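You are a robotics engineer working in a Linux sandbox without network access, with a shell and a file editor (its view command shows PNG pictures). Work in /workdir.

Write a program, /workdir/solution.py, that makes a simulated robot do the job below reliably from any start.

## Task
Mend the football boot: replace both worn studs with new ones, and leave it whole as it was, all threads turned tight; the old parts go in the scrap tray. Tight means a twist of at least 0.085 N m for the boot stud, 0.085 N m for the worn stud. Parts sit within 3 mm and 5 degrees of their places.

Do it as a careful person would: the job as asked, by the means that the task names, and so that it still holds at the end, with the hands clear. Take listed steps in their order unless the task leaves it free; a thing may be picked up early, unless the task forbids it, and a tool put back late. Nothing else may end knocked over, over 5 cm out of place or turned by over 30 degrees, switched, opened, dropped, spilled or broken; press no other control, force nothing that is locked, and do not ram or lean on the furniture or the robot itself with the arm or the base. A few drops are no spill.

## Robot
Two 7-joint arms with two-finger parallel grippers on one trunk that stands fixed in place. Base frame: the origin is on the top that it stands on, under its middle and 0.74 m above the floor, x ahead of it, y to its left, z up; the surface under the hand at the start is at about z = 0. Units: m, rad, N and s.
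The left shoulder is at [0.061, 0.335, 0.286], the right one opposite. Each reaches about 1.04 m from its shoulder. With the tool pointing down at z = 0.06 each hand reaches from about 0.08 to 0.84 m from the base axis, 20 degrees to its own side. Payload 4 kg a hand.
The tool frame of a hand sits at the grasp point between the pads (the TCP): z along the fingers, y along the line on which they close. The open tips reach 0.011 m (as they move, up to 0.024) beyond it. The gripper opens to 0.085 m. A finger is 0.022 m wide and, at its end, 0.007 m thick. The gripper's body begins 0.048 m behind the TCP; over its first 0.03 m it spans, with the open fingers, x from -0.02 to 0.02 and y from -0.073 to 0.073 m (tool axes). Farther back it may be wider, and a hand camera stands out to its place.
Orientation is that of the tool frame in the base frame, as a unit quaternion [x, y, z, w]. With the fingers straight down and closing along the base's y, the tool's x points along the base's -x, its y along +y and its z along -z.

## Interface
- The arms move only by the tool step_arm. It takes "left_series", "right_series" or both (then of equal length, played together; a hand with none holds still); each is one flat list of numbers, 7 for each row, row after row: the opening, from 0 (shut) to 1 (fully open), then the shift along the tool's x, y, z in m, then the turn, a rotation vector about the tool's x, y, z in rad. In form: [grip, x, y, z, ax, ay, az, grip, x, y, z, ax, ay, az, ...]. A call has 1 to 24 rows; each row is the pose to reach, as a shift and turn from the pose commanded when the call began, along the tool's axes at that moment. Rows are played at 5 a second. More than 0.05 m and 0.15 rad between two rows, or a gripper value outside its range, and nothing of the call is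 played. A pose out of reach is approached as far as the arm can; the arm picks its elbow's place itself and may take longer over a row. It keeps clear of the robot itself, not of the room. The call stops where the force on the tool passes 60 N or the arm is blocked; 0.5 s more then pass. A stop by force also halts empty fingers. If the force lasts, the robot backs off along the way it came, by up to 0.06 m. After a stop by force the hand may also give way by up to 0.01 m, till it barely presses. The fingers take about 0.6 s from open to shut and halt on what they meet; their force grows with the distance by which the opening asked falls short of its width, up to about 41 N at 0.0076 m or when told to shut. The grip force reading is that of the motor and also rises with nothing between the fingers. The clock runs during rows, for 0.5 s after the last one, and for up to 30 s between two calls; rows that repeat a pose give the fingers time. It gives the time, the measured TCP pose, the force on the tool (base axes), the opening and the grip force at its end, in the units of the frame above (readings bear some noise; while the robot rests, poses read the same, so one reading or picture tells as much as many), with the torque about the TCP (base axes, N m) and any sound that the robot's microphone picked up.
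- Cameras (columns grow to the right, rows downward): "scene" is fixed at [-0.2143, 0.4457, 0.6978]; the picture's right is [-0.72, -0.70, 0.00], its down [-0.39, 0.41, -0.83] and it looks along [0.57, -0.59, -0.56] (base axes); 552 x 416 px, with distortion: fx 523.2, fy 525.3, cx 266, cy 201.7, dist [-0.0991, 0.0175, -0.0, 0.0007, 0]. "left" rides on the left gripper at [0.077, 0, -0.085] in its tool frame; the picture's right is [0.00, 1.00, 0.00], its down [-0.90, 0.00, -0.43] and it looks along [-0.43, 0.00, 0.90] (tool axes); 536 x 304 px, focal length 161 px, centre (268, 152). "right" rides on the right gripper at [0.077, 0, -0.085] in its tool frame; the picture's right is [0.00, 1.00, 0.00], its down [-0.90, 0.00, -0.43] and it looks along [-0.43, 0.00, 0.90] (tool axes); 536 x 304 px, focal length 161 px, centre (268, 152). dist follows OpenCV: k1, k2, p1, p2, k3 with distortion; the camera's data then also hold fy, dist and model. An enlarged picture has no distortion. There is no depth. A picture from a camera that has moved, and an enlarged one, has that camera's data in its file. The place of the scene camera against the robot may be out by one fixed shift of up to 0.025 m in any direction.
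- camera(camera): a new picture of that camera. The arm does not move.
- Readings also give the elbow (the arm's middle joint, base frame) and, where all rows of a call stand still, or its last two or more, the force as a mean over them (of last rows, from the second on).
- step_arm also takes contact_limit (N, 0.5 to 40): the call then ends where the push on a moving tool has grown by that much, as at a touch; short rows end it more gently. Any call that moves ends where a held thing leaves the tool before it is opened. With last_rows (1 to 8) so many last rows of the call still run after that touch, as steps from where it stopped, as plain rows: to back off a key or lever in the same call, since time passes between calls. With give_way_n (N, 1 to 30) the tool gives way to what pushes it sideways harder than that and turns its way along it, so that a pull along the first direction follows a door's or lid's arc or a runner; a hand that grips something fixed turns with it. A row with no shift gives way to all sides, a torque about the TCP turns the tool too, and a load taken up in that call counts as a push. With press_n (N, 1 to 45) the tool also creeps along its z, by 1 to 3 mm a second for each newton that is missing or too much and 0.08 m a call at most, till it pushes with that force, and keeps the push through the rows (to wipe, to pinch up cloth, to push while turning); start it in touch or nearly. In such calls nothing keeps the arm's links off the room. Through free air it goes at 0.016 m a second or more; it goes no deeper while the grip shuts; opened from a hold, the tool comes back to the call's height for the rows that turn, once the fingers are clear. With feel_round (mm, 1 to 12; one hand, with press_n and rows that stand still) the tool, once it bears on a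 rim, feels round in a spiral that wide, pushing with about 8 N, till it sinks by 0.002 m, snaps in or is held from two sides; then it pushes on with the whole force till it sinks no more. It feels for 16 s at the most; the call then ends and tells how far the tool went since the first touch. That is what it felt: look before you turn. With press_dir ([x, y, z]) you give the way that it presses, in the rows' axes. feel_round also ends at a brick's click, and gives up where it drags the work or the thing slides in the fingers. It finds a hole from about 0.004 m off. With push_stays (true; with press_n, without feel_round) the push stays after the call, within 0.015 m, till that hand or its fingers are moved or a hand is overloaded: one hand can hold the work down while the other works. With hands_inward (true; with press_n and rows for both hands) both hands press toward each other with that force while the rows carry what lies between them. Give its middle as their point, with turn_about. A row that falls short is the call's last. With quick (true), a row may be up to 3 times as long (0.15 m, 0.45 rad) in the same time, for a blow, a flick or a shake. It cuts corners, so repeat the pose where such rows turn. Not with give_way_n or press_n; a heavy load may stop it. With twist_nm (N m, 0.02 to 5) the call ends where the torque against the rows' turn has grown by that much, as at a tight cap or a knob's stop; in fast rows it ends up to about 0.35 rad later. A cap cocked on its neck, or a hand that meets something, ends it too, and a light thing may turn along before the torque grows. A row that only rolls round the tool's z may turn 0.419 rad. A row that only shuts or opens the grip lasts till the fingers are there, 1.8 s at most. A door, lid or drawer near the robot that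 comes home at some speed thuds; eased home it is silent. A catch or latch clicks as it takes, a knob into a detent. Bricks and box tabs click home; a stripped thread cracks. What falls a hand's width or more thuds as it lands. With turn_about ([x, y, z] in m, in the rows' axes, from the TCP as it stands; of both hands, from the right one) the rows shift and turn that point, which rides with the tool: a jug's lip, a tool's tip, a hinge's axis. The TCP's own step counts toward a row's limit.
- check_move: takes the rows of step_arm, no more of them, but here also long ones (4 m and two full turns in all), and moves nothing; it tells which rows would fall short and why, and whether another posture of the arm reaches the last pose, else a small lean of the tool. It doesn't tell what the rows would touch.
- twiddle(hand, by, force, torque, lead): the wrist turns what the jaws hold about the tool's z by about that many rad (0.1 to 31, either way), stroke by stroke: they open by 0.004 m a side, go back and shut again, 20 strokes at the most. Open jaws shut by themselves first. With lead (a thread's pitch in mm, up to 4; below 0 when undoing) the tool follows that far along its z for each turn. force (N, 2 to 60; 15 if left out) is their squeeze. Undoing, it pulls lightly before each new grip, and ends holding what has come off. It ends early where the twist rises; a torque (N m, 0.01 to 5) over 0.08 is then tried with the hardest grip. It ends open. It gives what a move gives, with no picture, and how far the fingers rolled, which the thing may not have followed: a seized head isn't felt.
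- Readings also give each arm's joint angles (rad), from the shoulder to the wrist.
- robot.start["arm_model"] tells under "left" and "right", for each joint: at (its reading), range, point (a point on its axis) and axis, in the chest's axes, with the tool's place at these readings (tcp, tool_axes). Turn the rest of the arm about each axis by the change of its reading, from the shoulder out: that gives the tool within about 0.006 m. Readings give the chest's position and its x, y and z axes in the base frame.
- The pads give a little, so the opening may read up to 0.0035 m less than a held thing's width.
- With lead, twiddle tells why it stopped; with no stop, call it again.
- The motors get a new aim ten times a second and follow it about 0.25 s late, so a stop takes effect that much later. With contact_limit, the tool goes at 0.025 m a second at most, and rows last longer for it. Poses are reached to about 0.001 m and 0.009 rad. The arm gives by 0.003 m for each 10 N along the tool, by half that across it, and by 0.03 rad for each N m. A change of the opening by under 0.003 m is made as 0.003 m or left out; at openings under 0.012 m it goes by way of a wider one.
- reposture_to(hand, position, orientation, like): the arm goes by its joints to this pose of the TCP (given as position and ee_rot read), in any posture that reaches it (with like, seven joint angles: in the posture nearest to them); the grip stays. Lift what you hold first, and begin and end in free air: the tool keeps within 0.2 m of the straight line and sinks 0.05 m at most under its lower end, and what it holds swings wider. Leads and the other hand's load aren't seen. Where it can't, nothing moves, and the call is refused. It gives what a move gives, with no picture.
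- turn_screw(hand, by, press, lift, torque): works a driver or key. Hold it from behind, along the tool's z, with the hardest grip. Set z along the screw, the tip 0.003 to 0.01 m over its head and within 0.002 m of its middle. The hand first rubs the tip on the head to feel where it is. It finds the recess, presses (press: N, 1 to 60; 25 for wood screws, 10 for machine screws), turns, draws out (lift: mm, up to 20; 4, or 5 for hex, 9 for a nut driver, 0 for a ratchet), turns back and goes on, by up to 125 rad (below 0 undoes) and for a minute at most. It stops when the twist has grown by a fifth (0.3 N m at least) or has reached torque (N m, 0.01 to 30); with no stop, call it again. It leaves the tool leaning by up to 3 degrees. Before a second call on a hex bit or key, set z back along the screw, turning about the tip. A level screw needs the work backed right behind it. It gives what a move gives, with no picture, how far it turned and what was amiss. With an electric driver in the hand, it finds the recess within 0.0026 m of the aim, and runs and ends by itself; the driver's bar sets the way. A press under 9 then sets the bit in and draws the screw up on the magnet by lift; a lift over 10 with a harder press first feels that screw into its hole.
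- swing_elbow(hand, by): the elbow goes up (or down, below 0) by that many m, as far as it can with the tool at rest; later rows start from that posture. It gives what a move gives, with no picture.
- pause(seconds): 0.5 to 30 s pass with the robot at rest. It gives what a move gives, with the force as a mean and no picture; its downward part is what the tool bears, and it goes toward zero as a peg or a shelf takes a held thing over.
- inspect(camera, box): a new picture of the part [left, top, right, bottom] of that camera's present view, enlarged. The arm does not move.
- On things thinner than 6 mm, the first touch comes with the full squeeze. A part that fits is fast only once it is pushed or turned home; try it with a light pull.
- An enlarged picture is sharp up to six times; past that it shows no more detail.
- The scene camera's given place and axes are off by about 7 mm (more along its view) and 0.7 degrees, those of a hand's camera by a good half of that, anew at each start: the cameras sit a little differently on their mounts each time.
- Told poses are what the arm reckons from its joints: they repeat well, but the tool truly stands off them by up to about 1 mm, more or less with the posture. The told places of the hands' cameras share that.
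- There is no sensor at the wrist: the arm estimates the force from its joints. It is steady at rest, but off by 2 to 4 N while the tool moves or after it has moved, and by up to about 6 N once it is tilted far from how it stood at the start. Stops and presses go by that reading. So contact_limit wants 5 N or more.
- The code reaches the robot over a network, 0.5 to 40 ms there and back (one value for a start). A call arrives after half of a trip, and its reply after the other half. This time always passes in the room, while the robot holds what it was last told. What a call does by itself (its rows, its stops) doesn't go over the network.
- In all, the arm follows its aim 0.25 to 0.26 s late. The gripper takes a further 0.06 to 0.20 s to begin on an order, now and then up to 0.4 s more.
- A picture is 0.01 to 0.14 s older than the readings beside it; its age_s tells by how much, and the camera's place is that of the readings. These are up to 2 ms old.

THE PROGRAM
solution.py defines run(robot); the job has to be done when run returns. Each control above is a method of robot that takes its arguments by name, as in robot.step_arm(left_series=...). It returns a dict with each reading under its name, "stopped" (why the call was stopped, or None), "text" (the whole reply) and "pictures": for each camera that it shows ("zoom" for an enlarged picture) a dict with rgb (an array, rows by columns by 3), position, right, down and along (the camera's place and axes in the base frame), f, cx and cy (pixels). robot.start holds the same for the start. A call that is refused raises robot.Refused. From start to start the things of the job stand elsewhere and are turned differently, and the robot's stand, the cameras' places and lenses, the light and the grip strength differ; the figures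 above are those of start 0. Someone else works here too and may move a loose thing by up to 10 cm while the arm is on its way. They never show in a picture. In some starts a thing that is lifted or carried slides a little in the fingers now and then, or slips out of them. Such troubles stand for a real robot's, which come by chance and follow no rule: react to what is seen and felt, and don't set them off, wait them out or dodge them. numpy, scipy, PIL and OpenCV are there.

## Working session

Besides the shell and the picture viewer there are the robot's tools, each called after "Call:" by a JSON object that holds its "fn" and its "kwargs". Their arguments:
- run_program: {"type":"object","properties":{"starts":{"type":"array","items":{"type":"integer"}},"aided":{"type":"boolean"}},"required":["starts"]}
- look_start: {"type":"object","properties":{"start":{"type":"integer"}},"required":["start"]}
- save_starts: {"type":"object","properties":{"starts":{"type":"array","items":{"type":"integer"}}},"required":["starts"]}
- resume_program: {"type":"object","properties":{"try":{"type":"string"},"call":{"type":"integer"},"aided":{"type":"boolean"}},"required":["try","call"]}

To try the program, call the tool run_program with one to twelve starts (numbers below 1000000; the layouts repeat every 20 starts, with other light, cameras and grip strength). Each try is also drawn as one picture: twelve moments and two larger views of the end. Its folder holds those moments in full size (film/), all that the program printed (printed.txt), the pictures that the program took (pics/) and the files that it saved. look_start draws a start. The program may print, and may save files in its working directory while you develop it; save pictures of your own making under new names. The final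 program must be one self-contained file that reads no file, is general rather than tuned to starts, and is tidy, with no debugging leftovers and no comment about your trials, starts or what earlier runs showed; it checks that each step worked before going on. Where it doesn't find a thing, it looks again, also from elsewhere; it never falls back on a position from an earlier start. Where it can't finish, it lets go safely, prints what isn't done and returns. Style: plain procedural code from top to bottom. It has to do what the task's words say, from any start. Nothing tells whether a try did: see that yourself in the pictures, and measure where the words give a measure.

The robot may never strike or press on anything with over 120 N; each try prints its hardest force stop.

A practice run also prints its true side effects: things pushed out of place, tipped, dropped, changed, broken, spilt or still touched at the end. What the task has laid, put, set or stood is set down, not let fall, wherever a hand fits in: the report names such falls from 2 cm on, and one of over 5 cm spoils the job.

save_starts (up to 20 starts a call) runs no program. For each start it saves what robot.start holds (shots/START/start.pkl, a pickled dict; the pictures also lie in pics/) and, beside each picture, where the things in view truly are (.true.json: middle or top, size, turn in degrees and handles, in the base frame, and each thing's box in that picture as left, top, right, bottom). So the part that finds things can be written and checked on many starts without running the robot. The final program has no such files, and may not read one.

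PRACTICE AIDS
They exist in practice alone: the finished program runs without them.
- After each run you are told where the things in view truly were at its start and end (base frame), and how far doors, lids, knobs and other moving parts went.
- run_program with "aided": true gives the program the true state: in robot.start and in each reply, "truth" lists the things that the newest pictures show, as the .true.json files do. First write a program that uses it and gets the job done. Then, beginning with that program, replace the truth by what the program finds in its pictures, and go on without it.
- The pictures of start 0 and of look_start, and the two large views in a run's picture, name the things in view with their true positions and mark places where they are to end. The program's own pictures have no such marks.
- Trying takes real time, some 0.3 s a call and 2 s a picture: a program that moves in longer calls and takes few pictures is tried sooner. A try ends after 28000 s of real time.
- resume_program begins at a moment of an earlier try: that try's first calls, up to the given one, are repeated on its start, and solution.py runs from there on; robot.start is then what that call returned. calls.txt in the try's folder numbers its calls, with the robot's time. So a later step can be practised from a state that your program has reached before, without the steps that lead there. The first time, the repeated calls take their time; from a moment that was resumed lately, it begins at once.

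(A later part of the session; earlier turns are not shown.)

View /workdir/my/m.png

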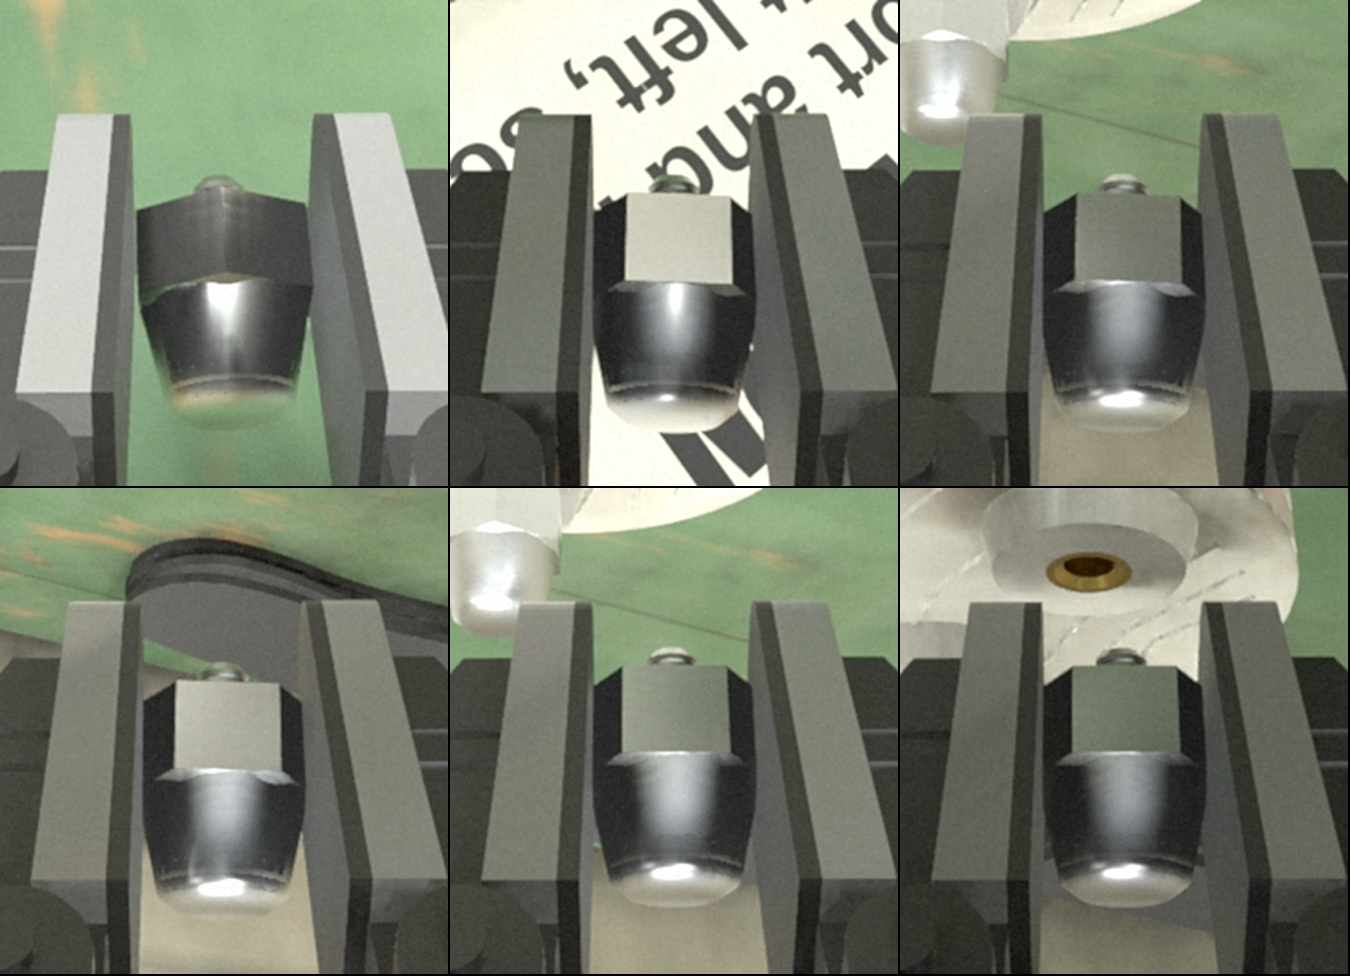

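```bash
cd /workdir; ls; ls my; ls runs | tail -30; wc -l my/main.py; sed -n 1,400p my/main.py
```

```text
__pycache__
d2
data
my
pics
runs
shots
solution.py
start0
all_left_0.png
all_left_1.png
all_right_0.png
all_right_1.png
all_scene_0.png
all_scene_1.png
base.py
dev.py
e1.py
e2.py
e3.py
e4.py
e5.py
e6.py
e7.py
ed.py
gaps.py
kin.py
lg.sh
m.png
main.py
main_v1.py
meas.py
mk.sh
mont.py
mounts.pk
mounts2.pk
off.py
p1.py
p2.py
p3.py
p4.py
plan.png
plan.py
resume.py
t1.py
t10.py
t11.py
t12.py
t13.py
t14.py
t15.py
t16.py
t2.py
t3.py
t4.py
t5.py
t6.py
t7.py
t8.py
t9.py
tail.py
truth.pk
truthtab.py
x1.py
x2.py
x3.py
011_start39
012_start20
013_start41
013_start42
013_start43
013_start44
013_start45
013_start46
013_start47
013_start48
013_start49
013_start50
014_start51
014_start52
014_start53
014_start54
014_start55
014_start56
014_start57
014_start58
014_start59
015_start10
016_start10
017_start27
017_start31
017_start32
017_start39
018_start27
019_start27
020_start32
755 my/main.py
"""Mend the football boot: the worn studs go into the scrap tray and new ones are screwed in.

The left arm is parked; the right arm and its hand camera do the work. Lengths are in m, angles in
rad, poses are 4 x 4 matrices in the base frame, and the bench is the level z = 0.
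"""
import itertools

import cv2
import numpy as np
from scipy.optimize import minimize
from scipy.spatial.transform import Rotation

UP = np.array([0.0, 0.0, 1.0])

# A stud is a pin, a hexagon and a cone: (from, to, radius, radius, sides) along its axis, from the hexagon's middle.
PIN, HEXAGON = (-0.0087, -0.004, 0.002, 0.002, 12), (-0.004, 0.004, 0.0092, 0.0092, 6)
STUD_PARTS = {"new": (PIN, HEXAGON, (0.004, 0.0134, 0.008, 0.0046, 18)), "worn": (PIN, HEXAGON, (0.004, 0.008, 0.008, 0.0065, 18))}
LYING, SEATED, STARTED = 0.008, 0.128, 0.132  # heights of the hexagon's middle
LEANS = np.radians([0, 12, -52, 90])  # how far the pin points up when a stud rests on its hexagon, cone, pin or tip
PITCH_MM, TIGHT_NM = 0.8, 0.17

# Solids are upright prisms in their thing's own axes: (x, y, half length, half width, corner radius, bottom, top).
SOLE = [(-0.001, -0.090, 0.046, 0.048, 0.045, 0.068, 0.118), (0.001, -0.045, 0.049, 0.060, 0.048, 0.050, 0.118),
        (0, 0.050, 0.039, 0.089, 0.036, 0.040, 0.118)]
STAND = [(0, 0.066, 0.054, 0.075, 0, 0, 0.016), (0, 0.078, 0.025, 0.025, 0.025, 0, 0.05)]
SOCKETS = [(-0.019, 0.104), (0.0195, 0.104), (-0.028, -0.028), (0.033, -0.028), (-0.029, -0.081), (0.029, -0.081)]
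TRAY = [(0, 0, 0.065, 0.05, 0.01, 0, 0.004)]
TRAY_WALLS = [(x, 0, 0.002, 0.05, 0, 0, 0.028) for x in (-0.063, 0.063)] + [(0, y, 0.065, 0.002, 0, 0, 0.028) for y in (-0.048, 0.048)]
HOLDER = [(0, 0, 0.03, 0.06, 0, 0, 0.022)]
CHART = [(0, 0, 0.21, 0.097 - 0.0155 * i, 0, 0, 0.0445 * (i + 1)) for i in range(6)]
UNSEEN = [(0.6, 0, 0.35, 0.5, 0, 0, 0.27)]
ROOM = [(0, 0, 2, 2, 0, -1, 0), (0, 1.02, 2, 0.5, 0, 0, 1), (0, -1.05, 2, 0.5, 0, 0, 0.2), (1.05, 0, 0.5, 2, 0, 0, 0.09), (1.18, 0, 0.5, 2, 0, 0, 1.5),
        (0, 0, 0.055, 0.055, 0.055, 0, 0.1), (-0.02, 0, 0.103, 0.03, 0, 0.075, 0.105), (-0.015, 0, 0.035, 0.025, 0.02, 0.1, 0.2),
        (-0.055, 0, 0.05, 0.025, 0.02, 0.2, 0.6),
        (0.06, -0.33, 0.055, 0.055, 0.055, 0, 0.34), (0.04, 0.33, 0.08, 0.07, 0.06, 0, 0.8)]
BENCH = (0.0, -0.46), (0.78, 0.46)

# Tints are (log red/green, log blue/green, log green), each less that of the bench's paint: (lowest, highest).
WHITE, RED = ((0.1, 0.12, 0), (0.32, 0.4, 3)), ((0.7, -1, -3), (3, 1, 3))
BROWN, PAINT = ((0.28, -0.25, -3), (0.62, 0.12, 3)), ((-0.12, -0.1, -3), (0.12, 0.1, 3))
STUD_TINTS = {"new": (0.2, 0.27), "worn": (0.46, 0.02)}
# Each thing: the solids that give its outline, the height of that outline, its tint, and its further solids.
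THINGS = {"boot": (SOLE, 0.118, WHITE, STAND), "tray": (TRAY, 0.028, RED, TRAY_WALLS),
          "holder": (HOLDER, 0.022, BROWN, []), "chart": (CHART, 0, WHITE, [])}

# The hand as balls (x, y, z, radius) in the tool's axes; the y of a finger's balls counts from its pad.
FINGER = [(side * (0.011 - radius), radius, z, radius) for side in (-1, 0, 1)
          for z, radius in ((0.0205, 0.0035), (0.014, 0.004), (0.005, 0.006), (-0.005, 0.007), (-0.016, 0.007))]
HAND = [(0, side * y, z, 0.016) for side in (-1, 1) for y, z in ((0.028, -0.03), (0.04, -0.048), (0.052, -0.068))] + [
    (0, 0, -0.066, 0.024), (-0.04, 0, -0.097, 0.021), (-0.04, 0, -0.115, 0.021), (0.083, 0, -0.1, 0.027), (0.055, 0, -0.11, 0.02),
    (0.058, -0.022, -0.156, 0.032), (0.058, 0.022, -0.156, 0.032)] + [(0, 0, -z, 0.044) for z in np.arange(0.11, 0.32, 0.04)]
FINGERTIP = np.array([0, 0, 0.024])
CAMERA = np.array([0.077, 0, -0.085])
WIDE, AJAR, SHUT = 0.085, 0.028, 0.0
# A lying stud taken over its cone, at this point of the tool and this angle to its axis, can be set upright into the boot.
FITTING_POINT, FITTING_TILT = (-0.0046, 0, 0.0215), np.radians(-30)
RANGE_MARGIN = np.array([0.1, 0.05, 0.1, 0.03, 0.15, 0.05, 0.15])
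STAND_OFF = np.linspace(0.1, 0, 5)

# Poses from which the bench is surveyed: (TCP, heading and tilt in degrees).
LOOKOUTS = [((0.23, -0.08, 0.34), 180, -5), ((0.25, 0.10, 0.34), 100, -8), ((0.37, -0.06, 0.34), 0, -10), ((0.28, -0.27, 0.34), -80, -5)]
OTHER_LOOKOUTS = [((0.20, -0.20, 0.32), 160, -10), ((0.27, 0.18, 0.32), 130, 0), ((0.40, 0.04, 0.33), 20, 0), ((0.36, -0.33, 0.32), -55, -12)]

known = {}


class Stuck(Exception):
    """The job cannot go on."""


# ---------------------------------------------------------------- poses and the arm's model

def pose_of(position, axes):
    pose = np.zeros(axes.shape[:-2] + (4, 4))
    pose[..., :3, :3], pose[..., :3, 3], pose[..., 3, 3] = axes, position, 1
    return pose


def tool_at(point, offset, heading, tilt):
    """Poses that bring offset (tool axes) to point, with the camera's side at heading and the fingers tilted that way."""
    heading, tilt = np.broadcast_arrays(heading, tilt)
    angles = np.column_stack([heading.ravel(), np.full(heading.size, np.pi), tilt.ravel()])
    axes = Rotation.from_euler("ZXY", angles).as_matrix().reshape(heading.shape + (3, 3))
    return pose_of(point - (axes @ np.asarray(offset)[..., None])[..., 0], axes)


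def raised(pose, height):
    return pose_of(pose[..., :3, 3] + height * UP, pose[..., :3, :3])


def backed(pose, distance):
    return pose_of(pose[..., :3, 3] - distance * pose[..., :3, 2], pose[..., :3, :3])


def approach(poses):
    return np.stack([backed(poses, distance) for distance in STAND_OFF], -3)


def stud_at(middle, heading, lean=0):
    """Poses of a stud whose pin points towards heading, and upwards by lean."""
    heading, lean = np.broadcast_arrays(heading, lean)
    angles = np.column_stack([heading.ravel(), -lean.ravel() - np.pi / 2])
    return pose_of(middle, Rotation.from_euler("ZY", angles).as_matrix().reshape(heading.shape + (3, 3)))


def combinations(*choices):
    return [np.array(column) for column in zip(*itertools.product(*choices))]


def wrapped(angle):
    return (angle + np.pi) % (2 * np.pi) - np.pi


def forward(joints, hand="right"):
    """The points and axes of the seven joints, and the tool's pose, for each row of joint angles."""
    model = known["robot"].start["arm_model"][hand]
    turn, shift = np.tile(np.eye(3), (len(joints), 1, 1)), np.array(known["robot"].start["chest position"])
    points, axes = [], []
    for angle, rest, point, axis in zip(np.transpose(joints), model["at"], model["point"], model["axis"]):
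        points.append(turn @ point + shift)
        axes.append(turn @ axis)
        turn = turn @ Rotation.from_rotvec(np.outer(angle - rest, axis)).as_matrix()
        shift = points[-1] - turn @ point
    return np.stack(points, 1), np.stack(axes, 1), pose_of(turn @ model["tcp"] + shift, turn @ np.transpose(model["tool_axes"]))


def inverse(poses, joints, rounds, elbow_up=False):
    """Joint angles near the given ones for these poses, and whether each pose is reached within the joints' ranges."""
    for _ in range(rounds):
        points, axes, tool = forward(joints)
        turn = Rotation.from_matrix(poses[:, :3, :3] @ tool[:, :3, :3].transpose(0, 2, 1)).as_rotvec()
        error = np.hstack([poses[:, :3, 3] - tool[:, :3, 3], 0.3 * turn])
        effect = np.concatenate([np.cross(axes, tool[:, None, :3, 3] - points), 0.3 * axes], 2)
        effect[:, 2] *= not elbow_up
        step = (effect @ np.linalg.solve(effect.transpose(0, 2, 1) @ effect + 1e-4 * np.eye(6), error[..., None]))[..., 0]
        joints = joints + step / np.maximum(1, 2 * abs(step).max(1, keepdims=True))
    low, high = np.transpose(known["robot"].start["arm_model"]["right"]["range"]) + [RANGE_MARGIN, -RANGE_MARGIN]
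    joints = wrapped(joints)
    reached = (abs(error).max(1) < 0.001) & ((joints > low) & (joints < high)).all(1)
    return np.clip(joints, low, high), reached


# ---------------------------------------------------------------- room to move

def outside(solid, place, points):
    """Distance in plan from points to a solid of a thing that stands at place (x, y, heading); below 0 inside."""
    x, y, half_x, half_y, corner = solid[:5]
    dx, dy, cos, sin = points[..., 0] - place[0], points[..., 1] - place[1], np.cos(place[2]), np.sin(place[2])
    u, v = abs(cos * dx + sin * dy - x) - half_x + corner, abs(cos * dy - sin * dx - y) - half_y + corner
    return np.hypot(np.maximum(u, 0), np.maximum(v, 0)) + np.minimum(np.maximum(u, v), 0) - corner


def distance_to_things(points, above=-1.0, target=None):
    """Distance from points to the nearest solid that is higher than above; a stud at target does not count."""
    solids = [(solid, (0, 0, 0)) for solid in ROOM + ([] if "chart" in known["places"] else UNSEEN)]
    for name, place in known["places"].items():
        solids += [(solid, place) for solid in THINGS[name][0] + THINGS[name][3]]
    for x, y, z in known["sockets"] + [stud[:3, 3] for studs in known["loose"].values() for stud in studs]:
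        if target is None or np.hypot(x - target[0], y - target[1]) > 0.012:
            solids.append(((x, y, 0.01, 0.01, 0.01, z - 0.008, z + 0.012), (0, 0, 0)))
    nearest = np.full(points.shape[:-1], 1.0)
    for solid, place in solids:
        if solid[6] > above:
            over = np.maximum(solid[5] - points[..., 2], points[..., 2] - solid[6])
            nearest = np.minimum(nearest, np.hypot(np.maximum(outside(solid, place, points), 0), np.maximum(over, 0)))
    return nearest


def room(joints, gap=AJAR, target=None):
    """The least distance from the arm to anything, for each row of joint angles.

    With a target, the stud there does not count, and the fingers may come near what it rests on.
    """
    points, _, tool = forward(joints)
    fingers = np.array([(x, side * (gap / 2 + y), z, radius) for x, y, z, radius in FINGER for side in (-1, 1)])
    share = np.linspace(0, 1, 6)[:, None]
    least = distance_to_things(points[:, 3:4] * (1 - share) + points[:, 5:6] * share).min(1) - 0.052
    for balls, above in ((fingers, -1 if target is None else target[2] - 0.007), (np.array(HAND), -1)):
        middles = balls[:, :3] @ tool[:, :3, :3].transpose(0, 2, 1) + tool[:, None, :3, 3]
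        least = np.minimum(least, (distance_to_things(middles, above, target) - balls[:, 3]).min(1))
    return least


def in_sight(eyes, point):
    line = np.linspace(point, eyes, 100)
    return distance_to_things(line, point[2] - 0.007, point).min(0) > 0.005


def rate(paths, target, gap=AJAR):
    """For each tool path: the arm's room along it (-1 if out of reach) and the joint angles for its first pose."""
    wrist = backed(paths[:, 0], 0.31)[:, :3, 3] - known["robot"].start["arm_model"]["right"]["point"][0]
    joints = np.tile([0, 0.4, 0, 1.7, 0, 1.0, 0], (len(paths), 1))
    joints[:, 0] = np.arctan2(wrist[:, 1], wrist[:, 0])
    joints = inverse(paths[:, 0], joints, 20, elbow_up=True)[0]
    flipped = joints * [1, 1, 1, 1, 1, -1, 1] + [0, 0, 0, 0, np.pi, 0, np.pi]
    paths = np.concatenate([paths, paths])
    first, reached = inverse(paths[:, 0], np.concatenate([joints, flipped]), 5, elbow_up=True)
    least, joints = np.where(reached, 1.0, -1), first.copy()
    for poses in paths.transpose(1, 0, 2, 3):
        live = least > -0.01
        if live.any():
            joints[live], reached = inverse(poses[live], joints[live], 5)
            least[live] = np.minimum(least[live], np.where(reached, room(joints[live], gap, target), -1))
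    merit = (np.minimum(least, 0.015) - 0.001 * abs(first[:, 4])).reshape(2, -1)
    chosen = merit.argmax(0) * merit.shape[1] + np.arange(merit.shape[1])
    return least[chosen], first[chosen]


def route(start, goal):
    """Joint angles to pass through from start to goal, lifting the arm at either end as needed, or None."""
    def lifts(joints):
        tool = forward([joints])[2][0]
        straight = inverse(np.array([raised(tool, height) for height in (0.08, 0.16, 0.26)]), np.tile(joints, (3, 1)), 10)[0]
        return [joints, *straight, *(joints - [0, back, 0, bend, 0, 0, 0] for back, bend in ((0.3, 0), (0.6, 0), (0.7, -0.3)))]

    def free(a, b):
        line = np.linspace(a, b, 2 + int(abs(b - a).max() / 0.04))
        from_ends = np.minimum(abs(line - start).max(1), abs(line - goal).max(1))
        return (room(line, gap) > np.minimum(0.025, tightest - 0.002 + 0.05 * from_ends)).all()

    gap = known["reading"]["right_finger_gap"]
    tightest = room([start, goal], gap).min()
    ways = [[start, a, b, goal] for a in lifts(start) for b in lifts(goal)]
    for way in sorted(ways, key=lambda way: sum(step + 0.2 for step in abs(np.diff(way, axis=0)).max(1) if step > 0)):
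        if all(free(a, b) for a, b in zip(way, way[1:])):
            return way
    return None


# ---------------------------------------------------------------- moving

def act(control, **arguments):
    known["reading"] = getattr(known["robot"], control)(**arguments)
    return known["reading"]


def tool_pose(reading=None):
    reading = reading or known["reading"]
    return pose_of(reading["right_position"], Rotation.from_quat(reading["right_ee_rot"]).as_matrix())


def move(pose, step=0.02, **limits):
    """Moves the tool straight to pose; tells why it stopped short, or None."""
    change = np.linalg.inv(tool_pose()) @ pose
    change = np.concatenate([change[:3, 3], Rotation.from_matrix(change[:3, :3]).as_rotvec()])
    rows = int(np.clip(np.ceil(max(np.linalg.norm(change[:3]) / step, np.linalg.norm(change[3:]) / 0.08)), 1, 24))
    series = [float(value) for row in range(1, rows + 1) for value in (known["gap"] / WIDE, *change * row / rows)]
    return act("step_arm", right_series=series, **limits)["stopped"]


def set_gap(gap):
    if gap != known["gap"]:
        known["gap"] = gap
        act("step_arm", right_series=[gap / WIDE, 0, 0, 0, 0, 0, 0] * 3)


def holding():
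    return known["gap"] == SHUT and 0.009 < known["reading"]["right_finger_gap"] < 0.025


def swing(joints, hand="right"):
    """Moves an arm by its joints, in halves where the robot refuses the whole way; tells why it stopped short, or None."""
    pose, now = forward([joints], hand)[2][0], np.array(known["reading"][hand + "_joint angles"])
    try:
        return act("reposture_to", hand=hand, position=pose[:3, 3].tolist(),
                   orientation=Rotation.from_matrix(pose[:3, :3]).as_quat().tolist(), like=np.asarray(joints).tolist())["stopped"]
    except known["robot"].Refused:
        return "refused" if abs(joints - now).max() < 0.2 else swing((now + joints) / 2, hand) or swing(joints, hand)


def travel(goal):
    """Takes the arm to these joint angles by a free way; tells whether it got there."""
    for _ in range(3):
        way = route(np.array(known["reading"]["right_joint angles"]), goal)
        if way is None:
            return False
        stages = [stage for a, b in zip(way, way[1:]) for stage in np.linspace(a, b, 1 + int(np.ceil(abs(b - a)[:6].max())))[1:]]
        if not any(swing(stage) for stage in stages):
            return True
        move(raised(tool_pose(), 0.03), contact_limit=15)
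    return False


def go_to_best(paths, target, wish=0.0, least_room=0.001, gap=AJAR):
    """Travels to the start of the roomiest and nearest of these paths; gives its index, or None."""
    space, joints = rate(paths, target, gap)
    way = abs(joints - known["reading"]["right_joint angles"]).max(1)
    merit = np.minimum(space, 0.015) - 0.001 * way + wish
    for index in [index for index in np.argsort(-merit) if space[index] >= least_room][:6]:
        if travel(joints[index]):
            return index
    return None


# ---------------------------------------------------------------- seeing

def camera_pose(view):
    told = np.column_stack([view["right"], view["down"], view["along"]])
    shift, roll = known["mount"][:3], known["mount"][3]
    return view["position"] + told @ shift, told @ Rotation.from_euler("z", roll).as_matrix()


def project(view, points):
    place, axes = camera_pose(view)
    seen = (points - place) @ axes
    return view["f"] * seen[..., :2] / np.maximum(seen[..., 2:], 1e-3) + [view["cx"] - 0.5, view["cy"] - 0.5]


def sample(view, image, points):
    return cv2.remap(image, np.float32(project(view, points)), None, cv2.INTER_LINEAR, borderValue=(np.nan,) * 4)


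def level_grid(low, high, step, height):
    x, y = np.meshgrid(np.arange(low[0], high[0], step), np.arange(low[1], high[1], step), indexing="ij")
    return np.dstack([x, y, np.full_like(x, height)])


def tinted(tints, limits):
    return ((tints > limits[0]) & (tints < limits[1])).all(-1)


def with_tints(view):
    red, green, blue = np.log(cv2.GaussianBlur(np.float32(view["rgb"]), (0, 0), 0.7) + 4).transpose(2, 0, 1)
    tints = np.dstack([red - green, blue - green, green])
    paint = (red - green < -0.06) & (blue - green < -0.15)
    usual = np.median(tints[paint] if paint.any() else tints.reshape(-1, 3), 0)
    usual[:2] = known.setdefault("paint", usual[:2].copy())
    return dict(view, tints=tints - usual)


def picture():
    return with_tints(known["robot"].camera(camera="right")["pictures"]["right"])


def close_up(point):
    """An enlarged picture round a point, or None if the camera does not face it."""
    start = known["robot"].start
    u, v = project(start["pictures"]["right"], (tool_pose(start) @ np.linalg.inv(tool_pose()) @ [*point, 1])[:3])
    height, width = start["pictures"]["right"]["rgb"].shape[:2]
    if not (8 < u < width - 8 and 8 < v < height - 8):
        return None
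    left, top = int(np.clip(u - 53, 0, width - 106)), int(np.clip(v - 30, 0, height - 60))
    return with_tints(known["robot"].inspect(camera="right", box=[left, top, left + 106, top + 60])["pictures"]["zoom"])


def calibrate(views):
    """Finds how the camera sits on its mount from the outlines of the open fingers, which are dark in every view."""
    light = np.log(cv2.GaussianBlur(np.max([view["rgb"] for view in views], 0).mean(2, dtype=np.float32), (0, 0), 0.6) + 1)
    rim = np.linspace([(0.009, 0.044, 0.0085), (0.005, 0.043, 0.011), (-0.011, 0.043, 0.003)],
                      [(0.009, 0.049, 0.0085), (-0.005, 0.043, 0.011), (-0.011, 0.043, -0.022)], 10)
    outward = np.array([(0.0004, 0, 0.0006), (0, -0.0007, 0), (0, -0.0007, 0)])
    tool = tool_pose()
    inner, outer = (np.concatenate([side, side * [1, -1, 1]]) @ tool[:3, :3].T + tool[:3, 3] for side in (rim - outward, rim + outward))

    def contrast(mount):
        known["mount"] = np.array(mount)
        return np.mean(sample(views[-1], light, inner) - sample(views[-1], light, outer))

    shifts = np.arange(-0.012, 0.0121, 0.001)
    rough = min(itertools.product(shifts, shifts, shifts[::3], [0]), key=contrast)
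    known["mount"] = minimize(contrast, rough, method="Powell", options={"direc": np.diag([0.001, 0.001, 0.001, 0.01])}).x


def find_thing(views, name):
    """The place (x, y, heading) where the thing's outline best parts its tint from the bench's paint, or None."""
    solids, height, tint, _ = THINGS[name]
    grid = level_grid(*BENCH, 0.002, height)
    tints = np.array([sample(view, view["tints"], grid) for view in views])
    evidence = cv2.GaussianBlur(np.float32(np.where(tinted(tints, PAINT).any(0), -1, tinted(tints, tint).any(0))), (0, 0), 2)
    size = 0.002 * int(max(np.hypot(abs(solid[0]) + solid[2], abs(solid[1]) + solid[3]) for solid in solids) / 0.002 + 8)
    patch = level_grid((-size, -size), (size + 0.001, size + 0.001), 0.002, 0)
    best, place = 0.7, None
    for heading in np.radians(np.arange(0, 360 if name == "boot" else 180, 1.5)):
        distance = np.min([outside(solid, (0, 0, heading), patch) for solid in solids], 0)
        inner, ring = distance <= 0, (distance > 0) & (distance < 0.012)
        score = cv2.filter2D(evidence, -1, np.float32(inner / inner.sum() - 0.5 * ring / ring.sum()), borderType=cv2.BORDER_CONSTANT)
        if score.max() > best:
            best, place = score.max(), np.array([*grid.reshape(-1, 3)[score.argmax(), :2], heading])
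    return place


def on_thing(name, x, y, height):
    place = known["places"][name]
    return Rotation.from_euler("z", place[2]).apply([x, y, height]) + [place[0], place[1], 0]


def stud_edges(parts, eye):
    """Points and directions of the edges of a stud that show from the direction eye, all in the stud's axes."""
    lines = []
    for low, high, low_radius, high_radius, sides in parts:
        angle = np.arange(sides) * 2 * np.pi / sides
        ring = np.column_stack([np.cos(angle), np.sin(angle), np.zeros(sides)])
        foot, top = ring * low_radius + low * UP, ring * high_radius + high * UP
        faces = np.cross(np.roll(foot, -1, 0) - foot, top - foot) @ eye > 0
        lengthwise = faces | np.roll(faces, 1) if sides == 6 else faces ^ np.roll(faces, 1)
        lines += zip(foot[lengthwise], top[lengthwise])
        for corners, end_shows in ((foot, eye[2] < 0), (top, eye[2] > 0)):
            if sides == 6 or abs(corners[0, 2]) > HEXAGON[1]:
                lines += zip(corners[faces | end_shows], np.roll(corners, -1, 0)[faces | end_shows])
    counts = [max(1, round(np.linalg.norm(b - a) / 0.0013)) for a, b in lines]
```

```bash
cd /workdir; sed -n 400,800p my/main.py
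```

```text
    counts = [max(1, round(np.linalg.norm(b - a) / 0.0013)) for a, b in lines]
    points, directions = np.array([(a + (b - a) * (i + 0.5) / count, b - a) for (a, b), count in zip(lines, counts)
                                   for i in range(count)]).transpose(1, 0, 2)
    rays = points[:, None] + np.arange(0.001, 0.02, 0.001)[:, None] * eye
    radius = np.max([np.interp(rays[..., 2], part[:2], part[2:4], 0, 0) * np.cos(np.pi / part[4]) for part in parts], 0)
    shown = (np.hypot(rays[..., 0], rays[..., 1]) > radius - 0.0002).all(1)
    return points[shown], directions[shown]


def fit_stud(view, kind, near, attitudes):
    """The pose of a stud, level with the point near, whose edges best follow those in the view, and how well (0 to 1)."""
    eye = camera_pose(view)[0] - near
    for step, spread in ((0.001, 0.01), (0.0003, 0.0016)):
        blur = max(0.8, 0.5 * step * view["f"] / np.linalg.norm(eye))
        down, across = np.gradient(cv2.GaussianBlur(view["tints"] * np.float32([1.5, 2.5, 1]), (0, 0), blur) * blur, axis=(0, 1))
        field = np.dstack([(across ** 2 - down ** 2).sum(2), (2 * across * down).sum(2)])
        field /= (across ** 2 + down ** 2).sum(2, keepdims=True) + 0.02 ** 2
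        middles = level_grid(near[:2] - spread, near[:2] + spread, step, near[2]).reshape(-1, 3)
        scores = []
        for axes in attitudes:
            points, directions = (part @ axes.T for part in stud_edges(STUD_PARTS[kind], eye @ axes / np.linalg.norm(eye)))
            du, dv = (project(view, near + points + 0.1 * directions) - project(view, near + points)).T
            wanted = np.column_stack([dv ** 2 - du ** 2, -2 * du * dv]) / (du ** 2 + dv ** 2 + 1e-9)[:, None]
            scores.append((np.nan_to_num(sample(view, field, middles[:, None] + points)) * wanted).sum(2).mean(1))
        scores = scores - 0.1 * abs(attitudes[:, 2, 2:])
        attitude, middle = np.unravel_index(scores.argmax(), scores.shape)
        near, axes = middles[middle], attitudes[attitude]
        attitudes = Rotation.from_euler("z", np.arange(-8, 9, 2)[:, None], degrees=True).as_matrix() @ axes
    return pose_of(near, axes), scores.max()


def likeness(tints, kind):
    """How well these tints suit a stud of this kind, from 0 to 1."""
    return np.exp(-((tints[..., :2] - STUD_TINTS[kind]) ** 2).sum(-1) / 0.2 ** 2)


def likeness_at(view, point, kind):
    tints = sample(view, view["tints"], point + level_grid((-0.004, -0.004), (0.0041, 0.0041), 0.001, 0.004))
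    return np.nan_to_num(likeness(tints, kind)).mean()


def stud_near(point, kind, upright=False):
    """Looks closely for a stud of this kind at about this point; gives its pose, or None."""
    view = close_up(point)
    if view is None:
        return None
    attitudes = combinations(np.radians(np.arange(0, 60 if upright else 360, 10)), [-np.pi / 2] if upright else LEANS)
    stud, score = fit_stud(view, kind, point, stud_at(point, *attitudes)[:, :3, :3])
    return stud if score > 0.42 and likeness_at(view, stud[:3, 3], kind) > 0.45 else None


def stud_spots(view, kind, highest):
    """Points where something small and tinted like a stud rests on the bench or on a top up to highest, the plainest first."""
    grid = level_grid(*BENCH, 0.002, LYING)
    for name, place in known["places"].items():
        for solid in THINGS[name][0] + THINGS[name][3]:
            if solid[6] < highest:
                grid[..., 2] = np.maximum(grid[..., 2], (outside(solid, place, grid) < 0) * solid[6] + LYING)
    tints = np.nan_to_num(sample(view, view["tints"], grid))
    around = (cv2.medianBlur(np.uint8(np.clip(tints * 80 + 128, 0, 255)), 21) - 128.0) / 80
    tints = cv2.GaussianBlur(tints, (0, 0), 1.5)
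    plain = cv2.GaussianBlur(np.linalg.norm((tints - around) * [1, 2, 0.3], axis=2) * likeness(tints, kind), (0, 0), 1.5)
    peaks = (plain == cv2.dilate(plain, np.ones((7, 7)))) & (plain > 0.08)
    spots = grid[peaks][np.argsort(-plain[peaks])]
    return [spot for spot in spots if in_sight(camera_pose(view)[0], spot) and not near_any(spot, known["sockets"])]


def near_any(point, others):
    return any(np.linalg.norm(point - other) < 0.012 for other in others)


def note_studs(view, kind, highest=0.025):
    """Adds the loose studs of this kind that show from here to the known ones."""
    for spot in stud_spots(view, kind, highest)[:5]:
        middles = [stud[:3, 3] for stud in known["loose"][kind]]
        stud = None if near_any(spot, middles) else stud_near(spot, kind)
        if stud is not None and not near_any(stud[:3, 3], middles):
            known["loose"][kind].append(stud)


def survey(lookouts, kind=None, highest=0.025):
    """Looks over the bench from all round and notes where the things stand and where studs of this kind lie."""
    set_gap(SHUT if holding() else WIDE)
    if kind:
        known["loose"][kind] = []
    views = []
    for point, heading, tilt in lookouts:
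        if go_to_best(tool_at(point, np.zeros(3), np.radians([[heading]]), np.radians(tilt)), None) is not None:
            views.append(picture())
            if kind:
                note_studs(views[-1], kind, highest)
    if not views:
        raise Stuck("the arm finds no way to look over the bench")
    if not known["sockets"]:
        calibrate(views)
    for name in THINGS:
        place = None if name == "boot" and known["sockets"] else find_thing(views, name)
        if place is not None:
            known["places"][name] = place
    return views


def in_tray(stud):
    return outside(TRAY[0], known["places"]["tray"], stud[:3, 3]) < 0


# ---------------------------------------------------------------- handling

def pointing(stud):
    """The heading of a loose stud's pin."""
    return np.arctan2(-stud[0, 1], stud[1, 1])


def fitting_grasp(stud):
    return stud @ tool_at(np.zeros(3), FITTING_POINT, 0, FITTING_TILT)


def grasps(stud, kind):
    """Tool poses that take a loose stud, the one for fitting first, and how much room (m) each is worth."""
    turn, tilt, shift = combinations(np.radians(np.arange(0, 360, 15)), np.radians(np.arange(-50, 51, 5)), (0, -0.005, 0.005))
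    ahead, higher = 0.01 * np.sin(tilt) + shift, 0.002 + 0.011 * abs(np.sin(tilt)) - LYING
    offset = FINGERTIP - np.column_stack([ahead * np.cos(tilt) + higher * np.sin(tilt), 0.002 * np.sin(turn),
                                          ahead * np.sin(tilt) - higher * np.cos(tilt)])
    poses = np.concatenate([[fitting_grasp(stud)], tool_at(stud[:3, 3], offset, pointing(stud) + turn, tilt)])
    wish = -0.003 * abs(np.sin(turn)) - 0.005 * abs(np.sin(2 * turn)) - 0.002 * abs(tilt) - 0.3 * abs(shift)
    return poses, np.append(0.013 if kind == "new" else -0.01, wish)


def take(stud, kind):
    """Takes a loose stud, for fitting if there is room, and notes how it is held. Tells whether it is in the hand."""
    set_gap(AJAR)
    for _ in range(4):
        poses, wish = grasps(stud, kind)
        seen = in_sight((backed(poses, STAND_OFF[0]) @ [*CAMERA, 1])[:, :3], stud[:3, 3])
        failed = sum((abs(poses - pose) * [1, 1, 1, 10]).max((1, 2)) < 0.4 for pose in known["failed"])
        best = go_to_best(approach(poses), stud[:3, 3], wish + 0.006 * seen - 0.01 * failed, -0.004)
        if best is None:
            return False
        stud = stud_near(stud[:3, 3], kind) if seen[best] else stud
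        if stud is None:
            return False
        grasp = grasps(stud, kind)[0][best]
        if abs(grasp - poses[best]).max() < 0.2:
            break
    else:
        return False
    move(backed(grasp, STAND_OFF[0]))
    if not move(backed(grasp, 0.03), contact_limit=10) and not move(raised(grasp, 0.004), 0.003, contact_limit=8):
        move(grasp, 0.001, contact_limit=7)
        set_gap(SHUT)
    known["held"], known["fitting"] = np.linalg.inv(tool_pose()) @ stud, best == 0
    known["held"][1, 3] = 0
    known["loose"][kind] = [other for other in known["loose"][kind] if not near_any(stud[:3, 3], [other[:3, 3]])]
    back_off(grasp)
    if not holding():
        known["failed"].append(grasp)
    return holding()


def back_off(pose):
    move(backed(raised(pose, 0.004), 0.003))
    move(backed(pose, STAND_OFF[0]), contact_limit=20)


def set_down(pose):
    """From the start of the approach to pose, lowers the stud till it touches, lets go and backs off."""
    if not move(raised(pose, 0.008), 0.005, contact_limit=10):
        move(raised(pose, -0.01), 0.001, contact_limit=6)
    set_gap(AJAR)
    back_off(pose)


def lay_in_the_open():
    """Lays the held stud where there is room to take it for fitting; gives the point where it should lie."""
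    spots = level_grid((0.12, -0.42), (0.49, 0.31), 0.03, LYING).reshape(-1, 3)
    spot, heading = combinations(spots[distance_to_things(spots, 0) > 0.045], np.radians(np.arange(0, 360, 15)))
    askew = np.stack([backed(fitting_grasp(stud_at(spot, heading + turn)), 0.05) for turn in (-0.15, 0.15)], 1)
    space = rate(np.concatenate([approach(fitting_grasp(stud_at(spot, heading))), askew], 1), spot[0])[0]
    choice, lean = combinations(np.flatnonzero(space > min(0.01, space.max() - 0.003)), np.radians([0, 30, 60]))
    poses = stud_at(spot[choice], heading[choice], lean) @ np.linalg.inv(known["held"])
    way = np.linalg.norm(spot[choice] - tool_pose()[:3, 3], axis=1)
    best = go_to_best(approach(poses), spot[0], np.minimum(space[choice], 0.015) - 0.03 * lean - 0.01 * way, 0.005)
    if best is None:
        raise Stuck("there is no room on the bench to lay a stud down")
    if holding():
        set_down(poses[best])
    return spot[choice[best]]


def fetch(kind, wanted):
    """Finds a loose stud of this kind that is wanted and takes it; a new one is laid down and taken again till it is held for fitting."""
    for lookouts, highest in ((LOOKOUTS, 0.025), (OTHER_LOOKOUTS, 0.025), (LOOKOUTS, 0.12), (OTHER_LOOKOUTS, 0.12)) * 2:
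        survey(lookouts, kind, highest)
        if kind == "worn" and sum(map(in_tray, known["loose"][kind])) >= known["removed"]:
            return False
        for stud in sorted(filter(wanted, known["loose"][kind]), key=lambda stud: -distance_to_things(stud[:3, 3], 0, stud[:3, 3])):
            for _ in range(4):
                if stud is None or not take(stud, kind):
                    break
                if kind == "worn" or known["fitting"]:
                    return True
                stud = stud_near(lay_in_the_open(), kind)
    raise Stuck(f"no loose {kind} stud can be found and taken")


def grip_on(socket, kind, height):
    """Sets the open fingers round a stud of this kind that stands in a socket; tells whether one stands there."""
    set_gap(AJAR)
    middle, offset = np.array([*socket[:2], height]), FINGERTIP - 0.0025 * UP
    headings = np.radians(np.arange(0, 360, 15))
    grips = tool_at(middle, offset, headings, 0)
    best = go_to_best(np.stack([raised(grips, lift) for lift in (0.05, 0.02, 0)], 1), middle)
    if best is None:
        raise Stuck("the hand cannot get over a socket of the boot")
    stud = stud_near(middle, kind, upright=True)
    if stud is None:
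        return False
    if kind == "worn":
        socket[:2] = stud[:2, 3]
    grip = tool_at(stud[:3, 3], offset, headings[best], 0)
    move(raised(grip, 0.02))
    move(raised(grip, 0.003), 0.004, contact_limit=8)
    move(grip, 0.001, contact_limit=8)
    known["held"] = np.linalg.inv(tool_pose()) @ stud
    return True


def unscrew(force):
    """Turns the stud between the fingers out of its socket and lifts it off; tells whether it is in the hand."""
    for _ in range(5):
        if "come off" in (act("twiddle", hand="right", by=-20, force=force, lead=-PITCH_MM * 1.15)["stopped"] or ""):
            known["gap"] = SHUT
            break
    move(raised(tool_pose(), 0.05), 0.004, contact_limit=15)
    return holding()


def scrap():
    """Sets the held stud down in the tray and looks what lies there."""
    for _ in range(4):
        spots = [on_thing("tray", x, y, 0.013) for x in (-0.024, 0.024) for y in (0, -0.012, 0.012)]
        spot, heading, tilt = combinations(spots, np.radians(np.arange(0, 360, 30)), np.radians([0, 20, -20, 40]))
        poses = tool_at(spot, known["held"][:3, 3], heading, tilt)
        best = go_to_best(approach(poses), None, -0.005 * abs(tilt) + np.minimum(distance_to_things(spot, 0.005), 0.03))
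        if not holding():
            return
        place = None if best is None else find_thing([picture()], "tray")
        if place is None:
            survey(LOOKOUTS)
        elif np.linalg.norm(place[:2] - known["places"]["tray"][:2]) < 0.012:
            set_down(poses[best])
            return note_studs(picture(), "worn")
        else:
            known["places"]["tray"] = place
    raise Stuck("the hand cannot get to the scrap tray")


def discard(socket):
    """Takes the worn stud out of a socket and into the tray; tells whether that socket held one."""
    if not grip_on(socket, "worn", SEATED):
        return False
    known["removed"] += 1
    held = unscrew(30)
    for _ in range(5):
        if held or grip_on(socket, "worn", SEATED) and unscrew(45) or fetch("worn", lambda stud: not in_tray(stud)):
            scrap()
        if sum(map(in_tray, known["loose"]["worn"])) >= known["removed"]:
            return True
        held = False
    raise Stuck("a worn stud does not get into the tray")


def start_thread(socket):
    """Sets the held stud into a socket and turns it till a pull shows that its thread has caught; lets go only then."""
    middle, headings, turn = np.array([*socket[:2], STARTED]), np.radians(np.arange(0, 360, 10)), np.radians(50)

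    def seat(heading, shift=0):
        return stud_at(middle + shift, heading, -np.pi / 2) @ np.linalg.inv(known["held"])

    best = go_to_best(np.stack([seat(headings, 0.04 * UP), seat(headings), seat(headings - turn / 2), seat(headings - turn)], 1), middle)
    if best is None:
        raise Stuck("the hand cannot bring a new stud to its socket")
    heading = headings[best]
    for ahead, aside in ((0, 0), (0.003, 0), (-0.003, 0), (0, 0.003), (0, -0.003), (0.006, 0), (-0.006, 0)):
        if not holding():
            break
        shift = Rotation.from_euler("z", heading).apply([ahead, aside, 0])
        move(seat(heading, shift + 0.009 * UP), 0.005, contact_limit=8)
        move(seat(heading, shift + 0.005 * UP))
        move(seat(heading, shift - 0.008 * UP), 0.001, contact_limit=7)
        down = -tool_pose()[2, :3]
        series = [float(value) for row in range(11) for value in (0, 0, 0, 0, *down * turn * max(0, row - 2) / 8)]
        act("step_arm", right_series=series, turn_about=known["held"][:3, 3].tolist(), press_n=6, press_dir=down.tolist())
        pressed = tool_pose()
        move(raised(pressed, 0.009), 0.001, contact_limit=8)
        if tool_pose()[2, 3] - pressed[2, 3] < 0.002:
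            set_gap(AJAR)
            break
    move(raised(tool_pose(), 0.04))
    return not holding()


def tighten():
    """Turns the stud between the fingers till it is tight; tells whether it went in by its whole thread."""
    turned = 0
    for _ in range(6):
        reply = act("twiddle", hand="right", by=31, force=15, lead=PITCH_MM, torque=TIGHT_NM)
        turned += reply["fingers rolled"]
        if "torque" in (reply["stopped"] or "") and reply["fingers rolled"] < 1.5:
            return turned > 24
    return False


def renew(socket):
    """Screws a new stud into an empty socket."""
    for _ in range(5):
        fetch("new", lambda stud: True)
        if start_thread(socket) and grip_on(socket, "new", STARTED):
            if tighten():
                move(raised(tool_pose(), 0.05))
                return
            unscrew(30)
        if holding():
            lay_in_the_open()
    raise Stuck("a new stud does not take in its socket")


def mend():
    swing([0, -0.2, 0, 0.9, 0, 0.9, known["reading"]["left_joint angles"][6]], "left")
    move(raised(tool_pose(), max(0, 0.38 - tool_pose()[2, 3])))
    for lookouts in (LOOKOUTS, OTHER_LOOKOUTS, LOOKOUTS):
        views = survey(lookouts)
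        if {"boot", "tray"} <= set(known["places"]):
            break
    else:
        raise Stuck("the boot and the scrap tray cannot be found")
    known["sockets"] = [on_thing("boot", x, y, SEATED) for x, y in SOCKETS]
    empty = []
    for socket in sorted(known["sockets"], key=lambda socket: -sum(likeness_at(view, socket, "worn") for view in views)):
        if len(empty) < 2 and discard(socket):
            empty.append(socket)
    for socket in empty:
        renew(socket)
    if len(empty) < 2:
        raise Stuck("a worn stud cannot be found on the boot")


def run(robot):
    known.clear()
    known.update(robot=robot, reading=robot.start, gap=WIDE, mount=np.zeros(4), places={}, sockets=[],
                 loose={"new": [], "worn": []}, failed=[], removed=0)
    try:
        mend()
    except (Stuck, robot.Refused) as trouble:
        print("Not done:", trouble)
    move(raised(tool_pose(), 0.1), contact_limit=15)
```

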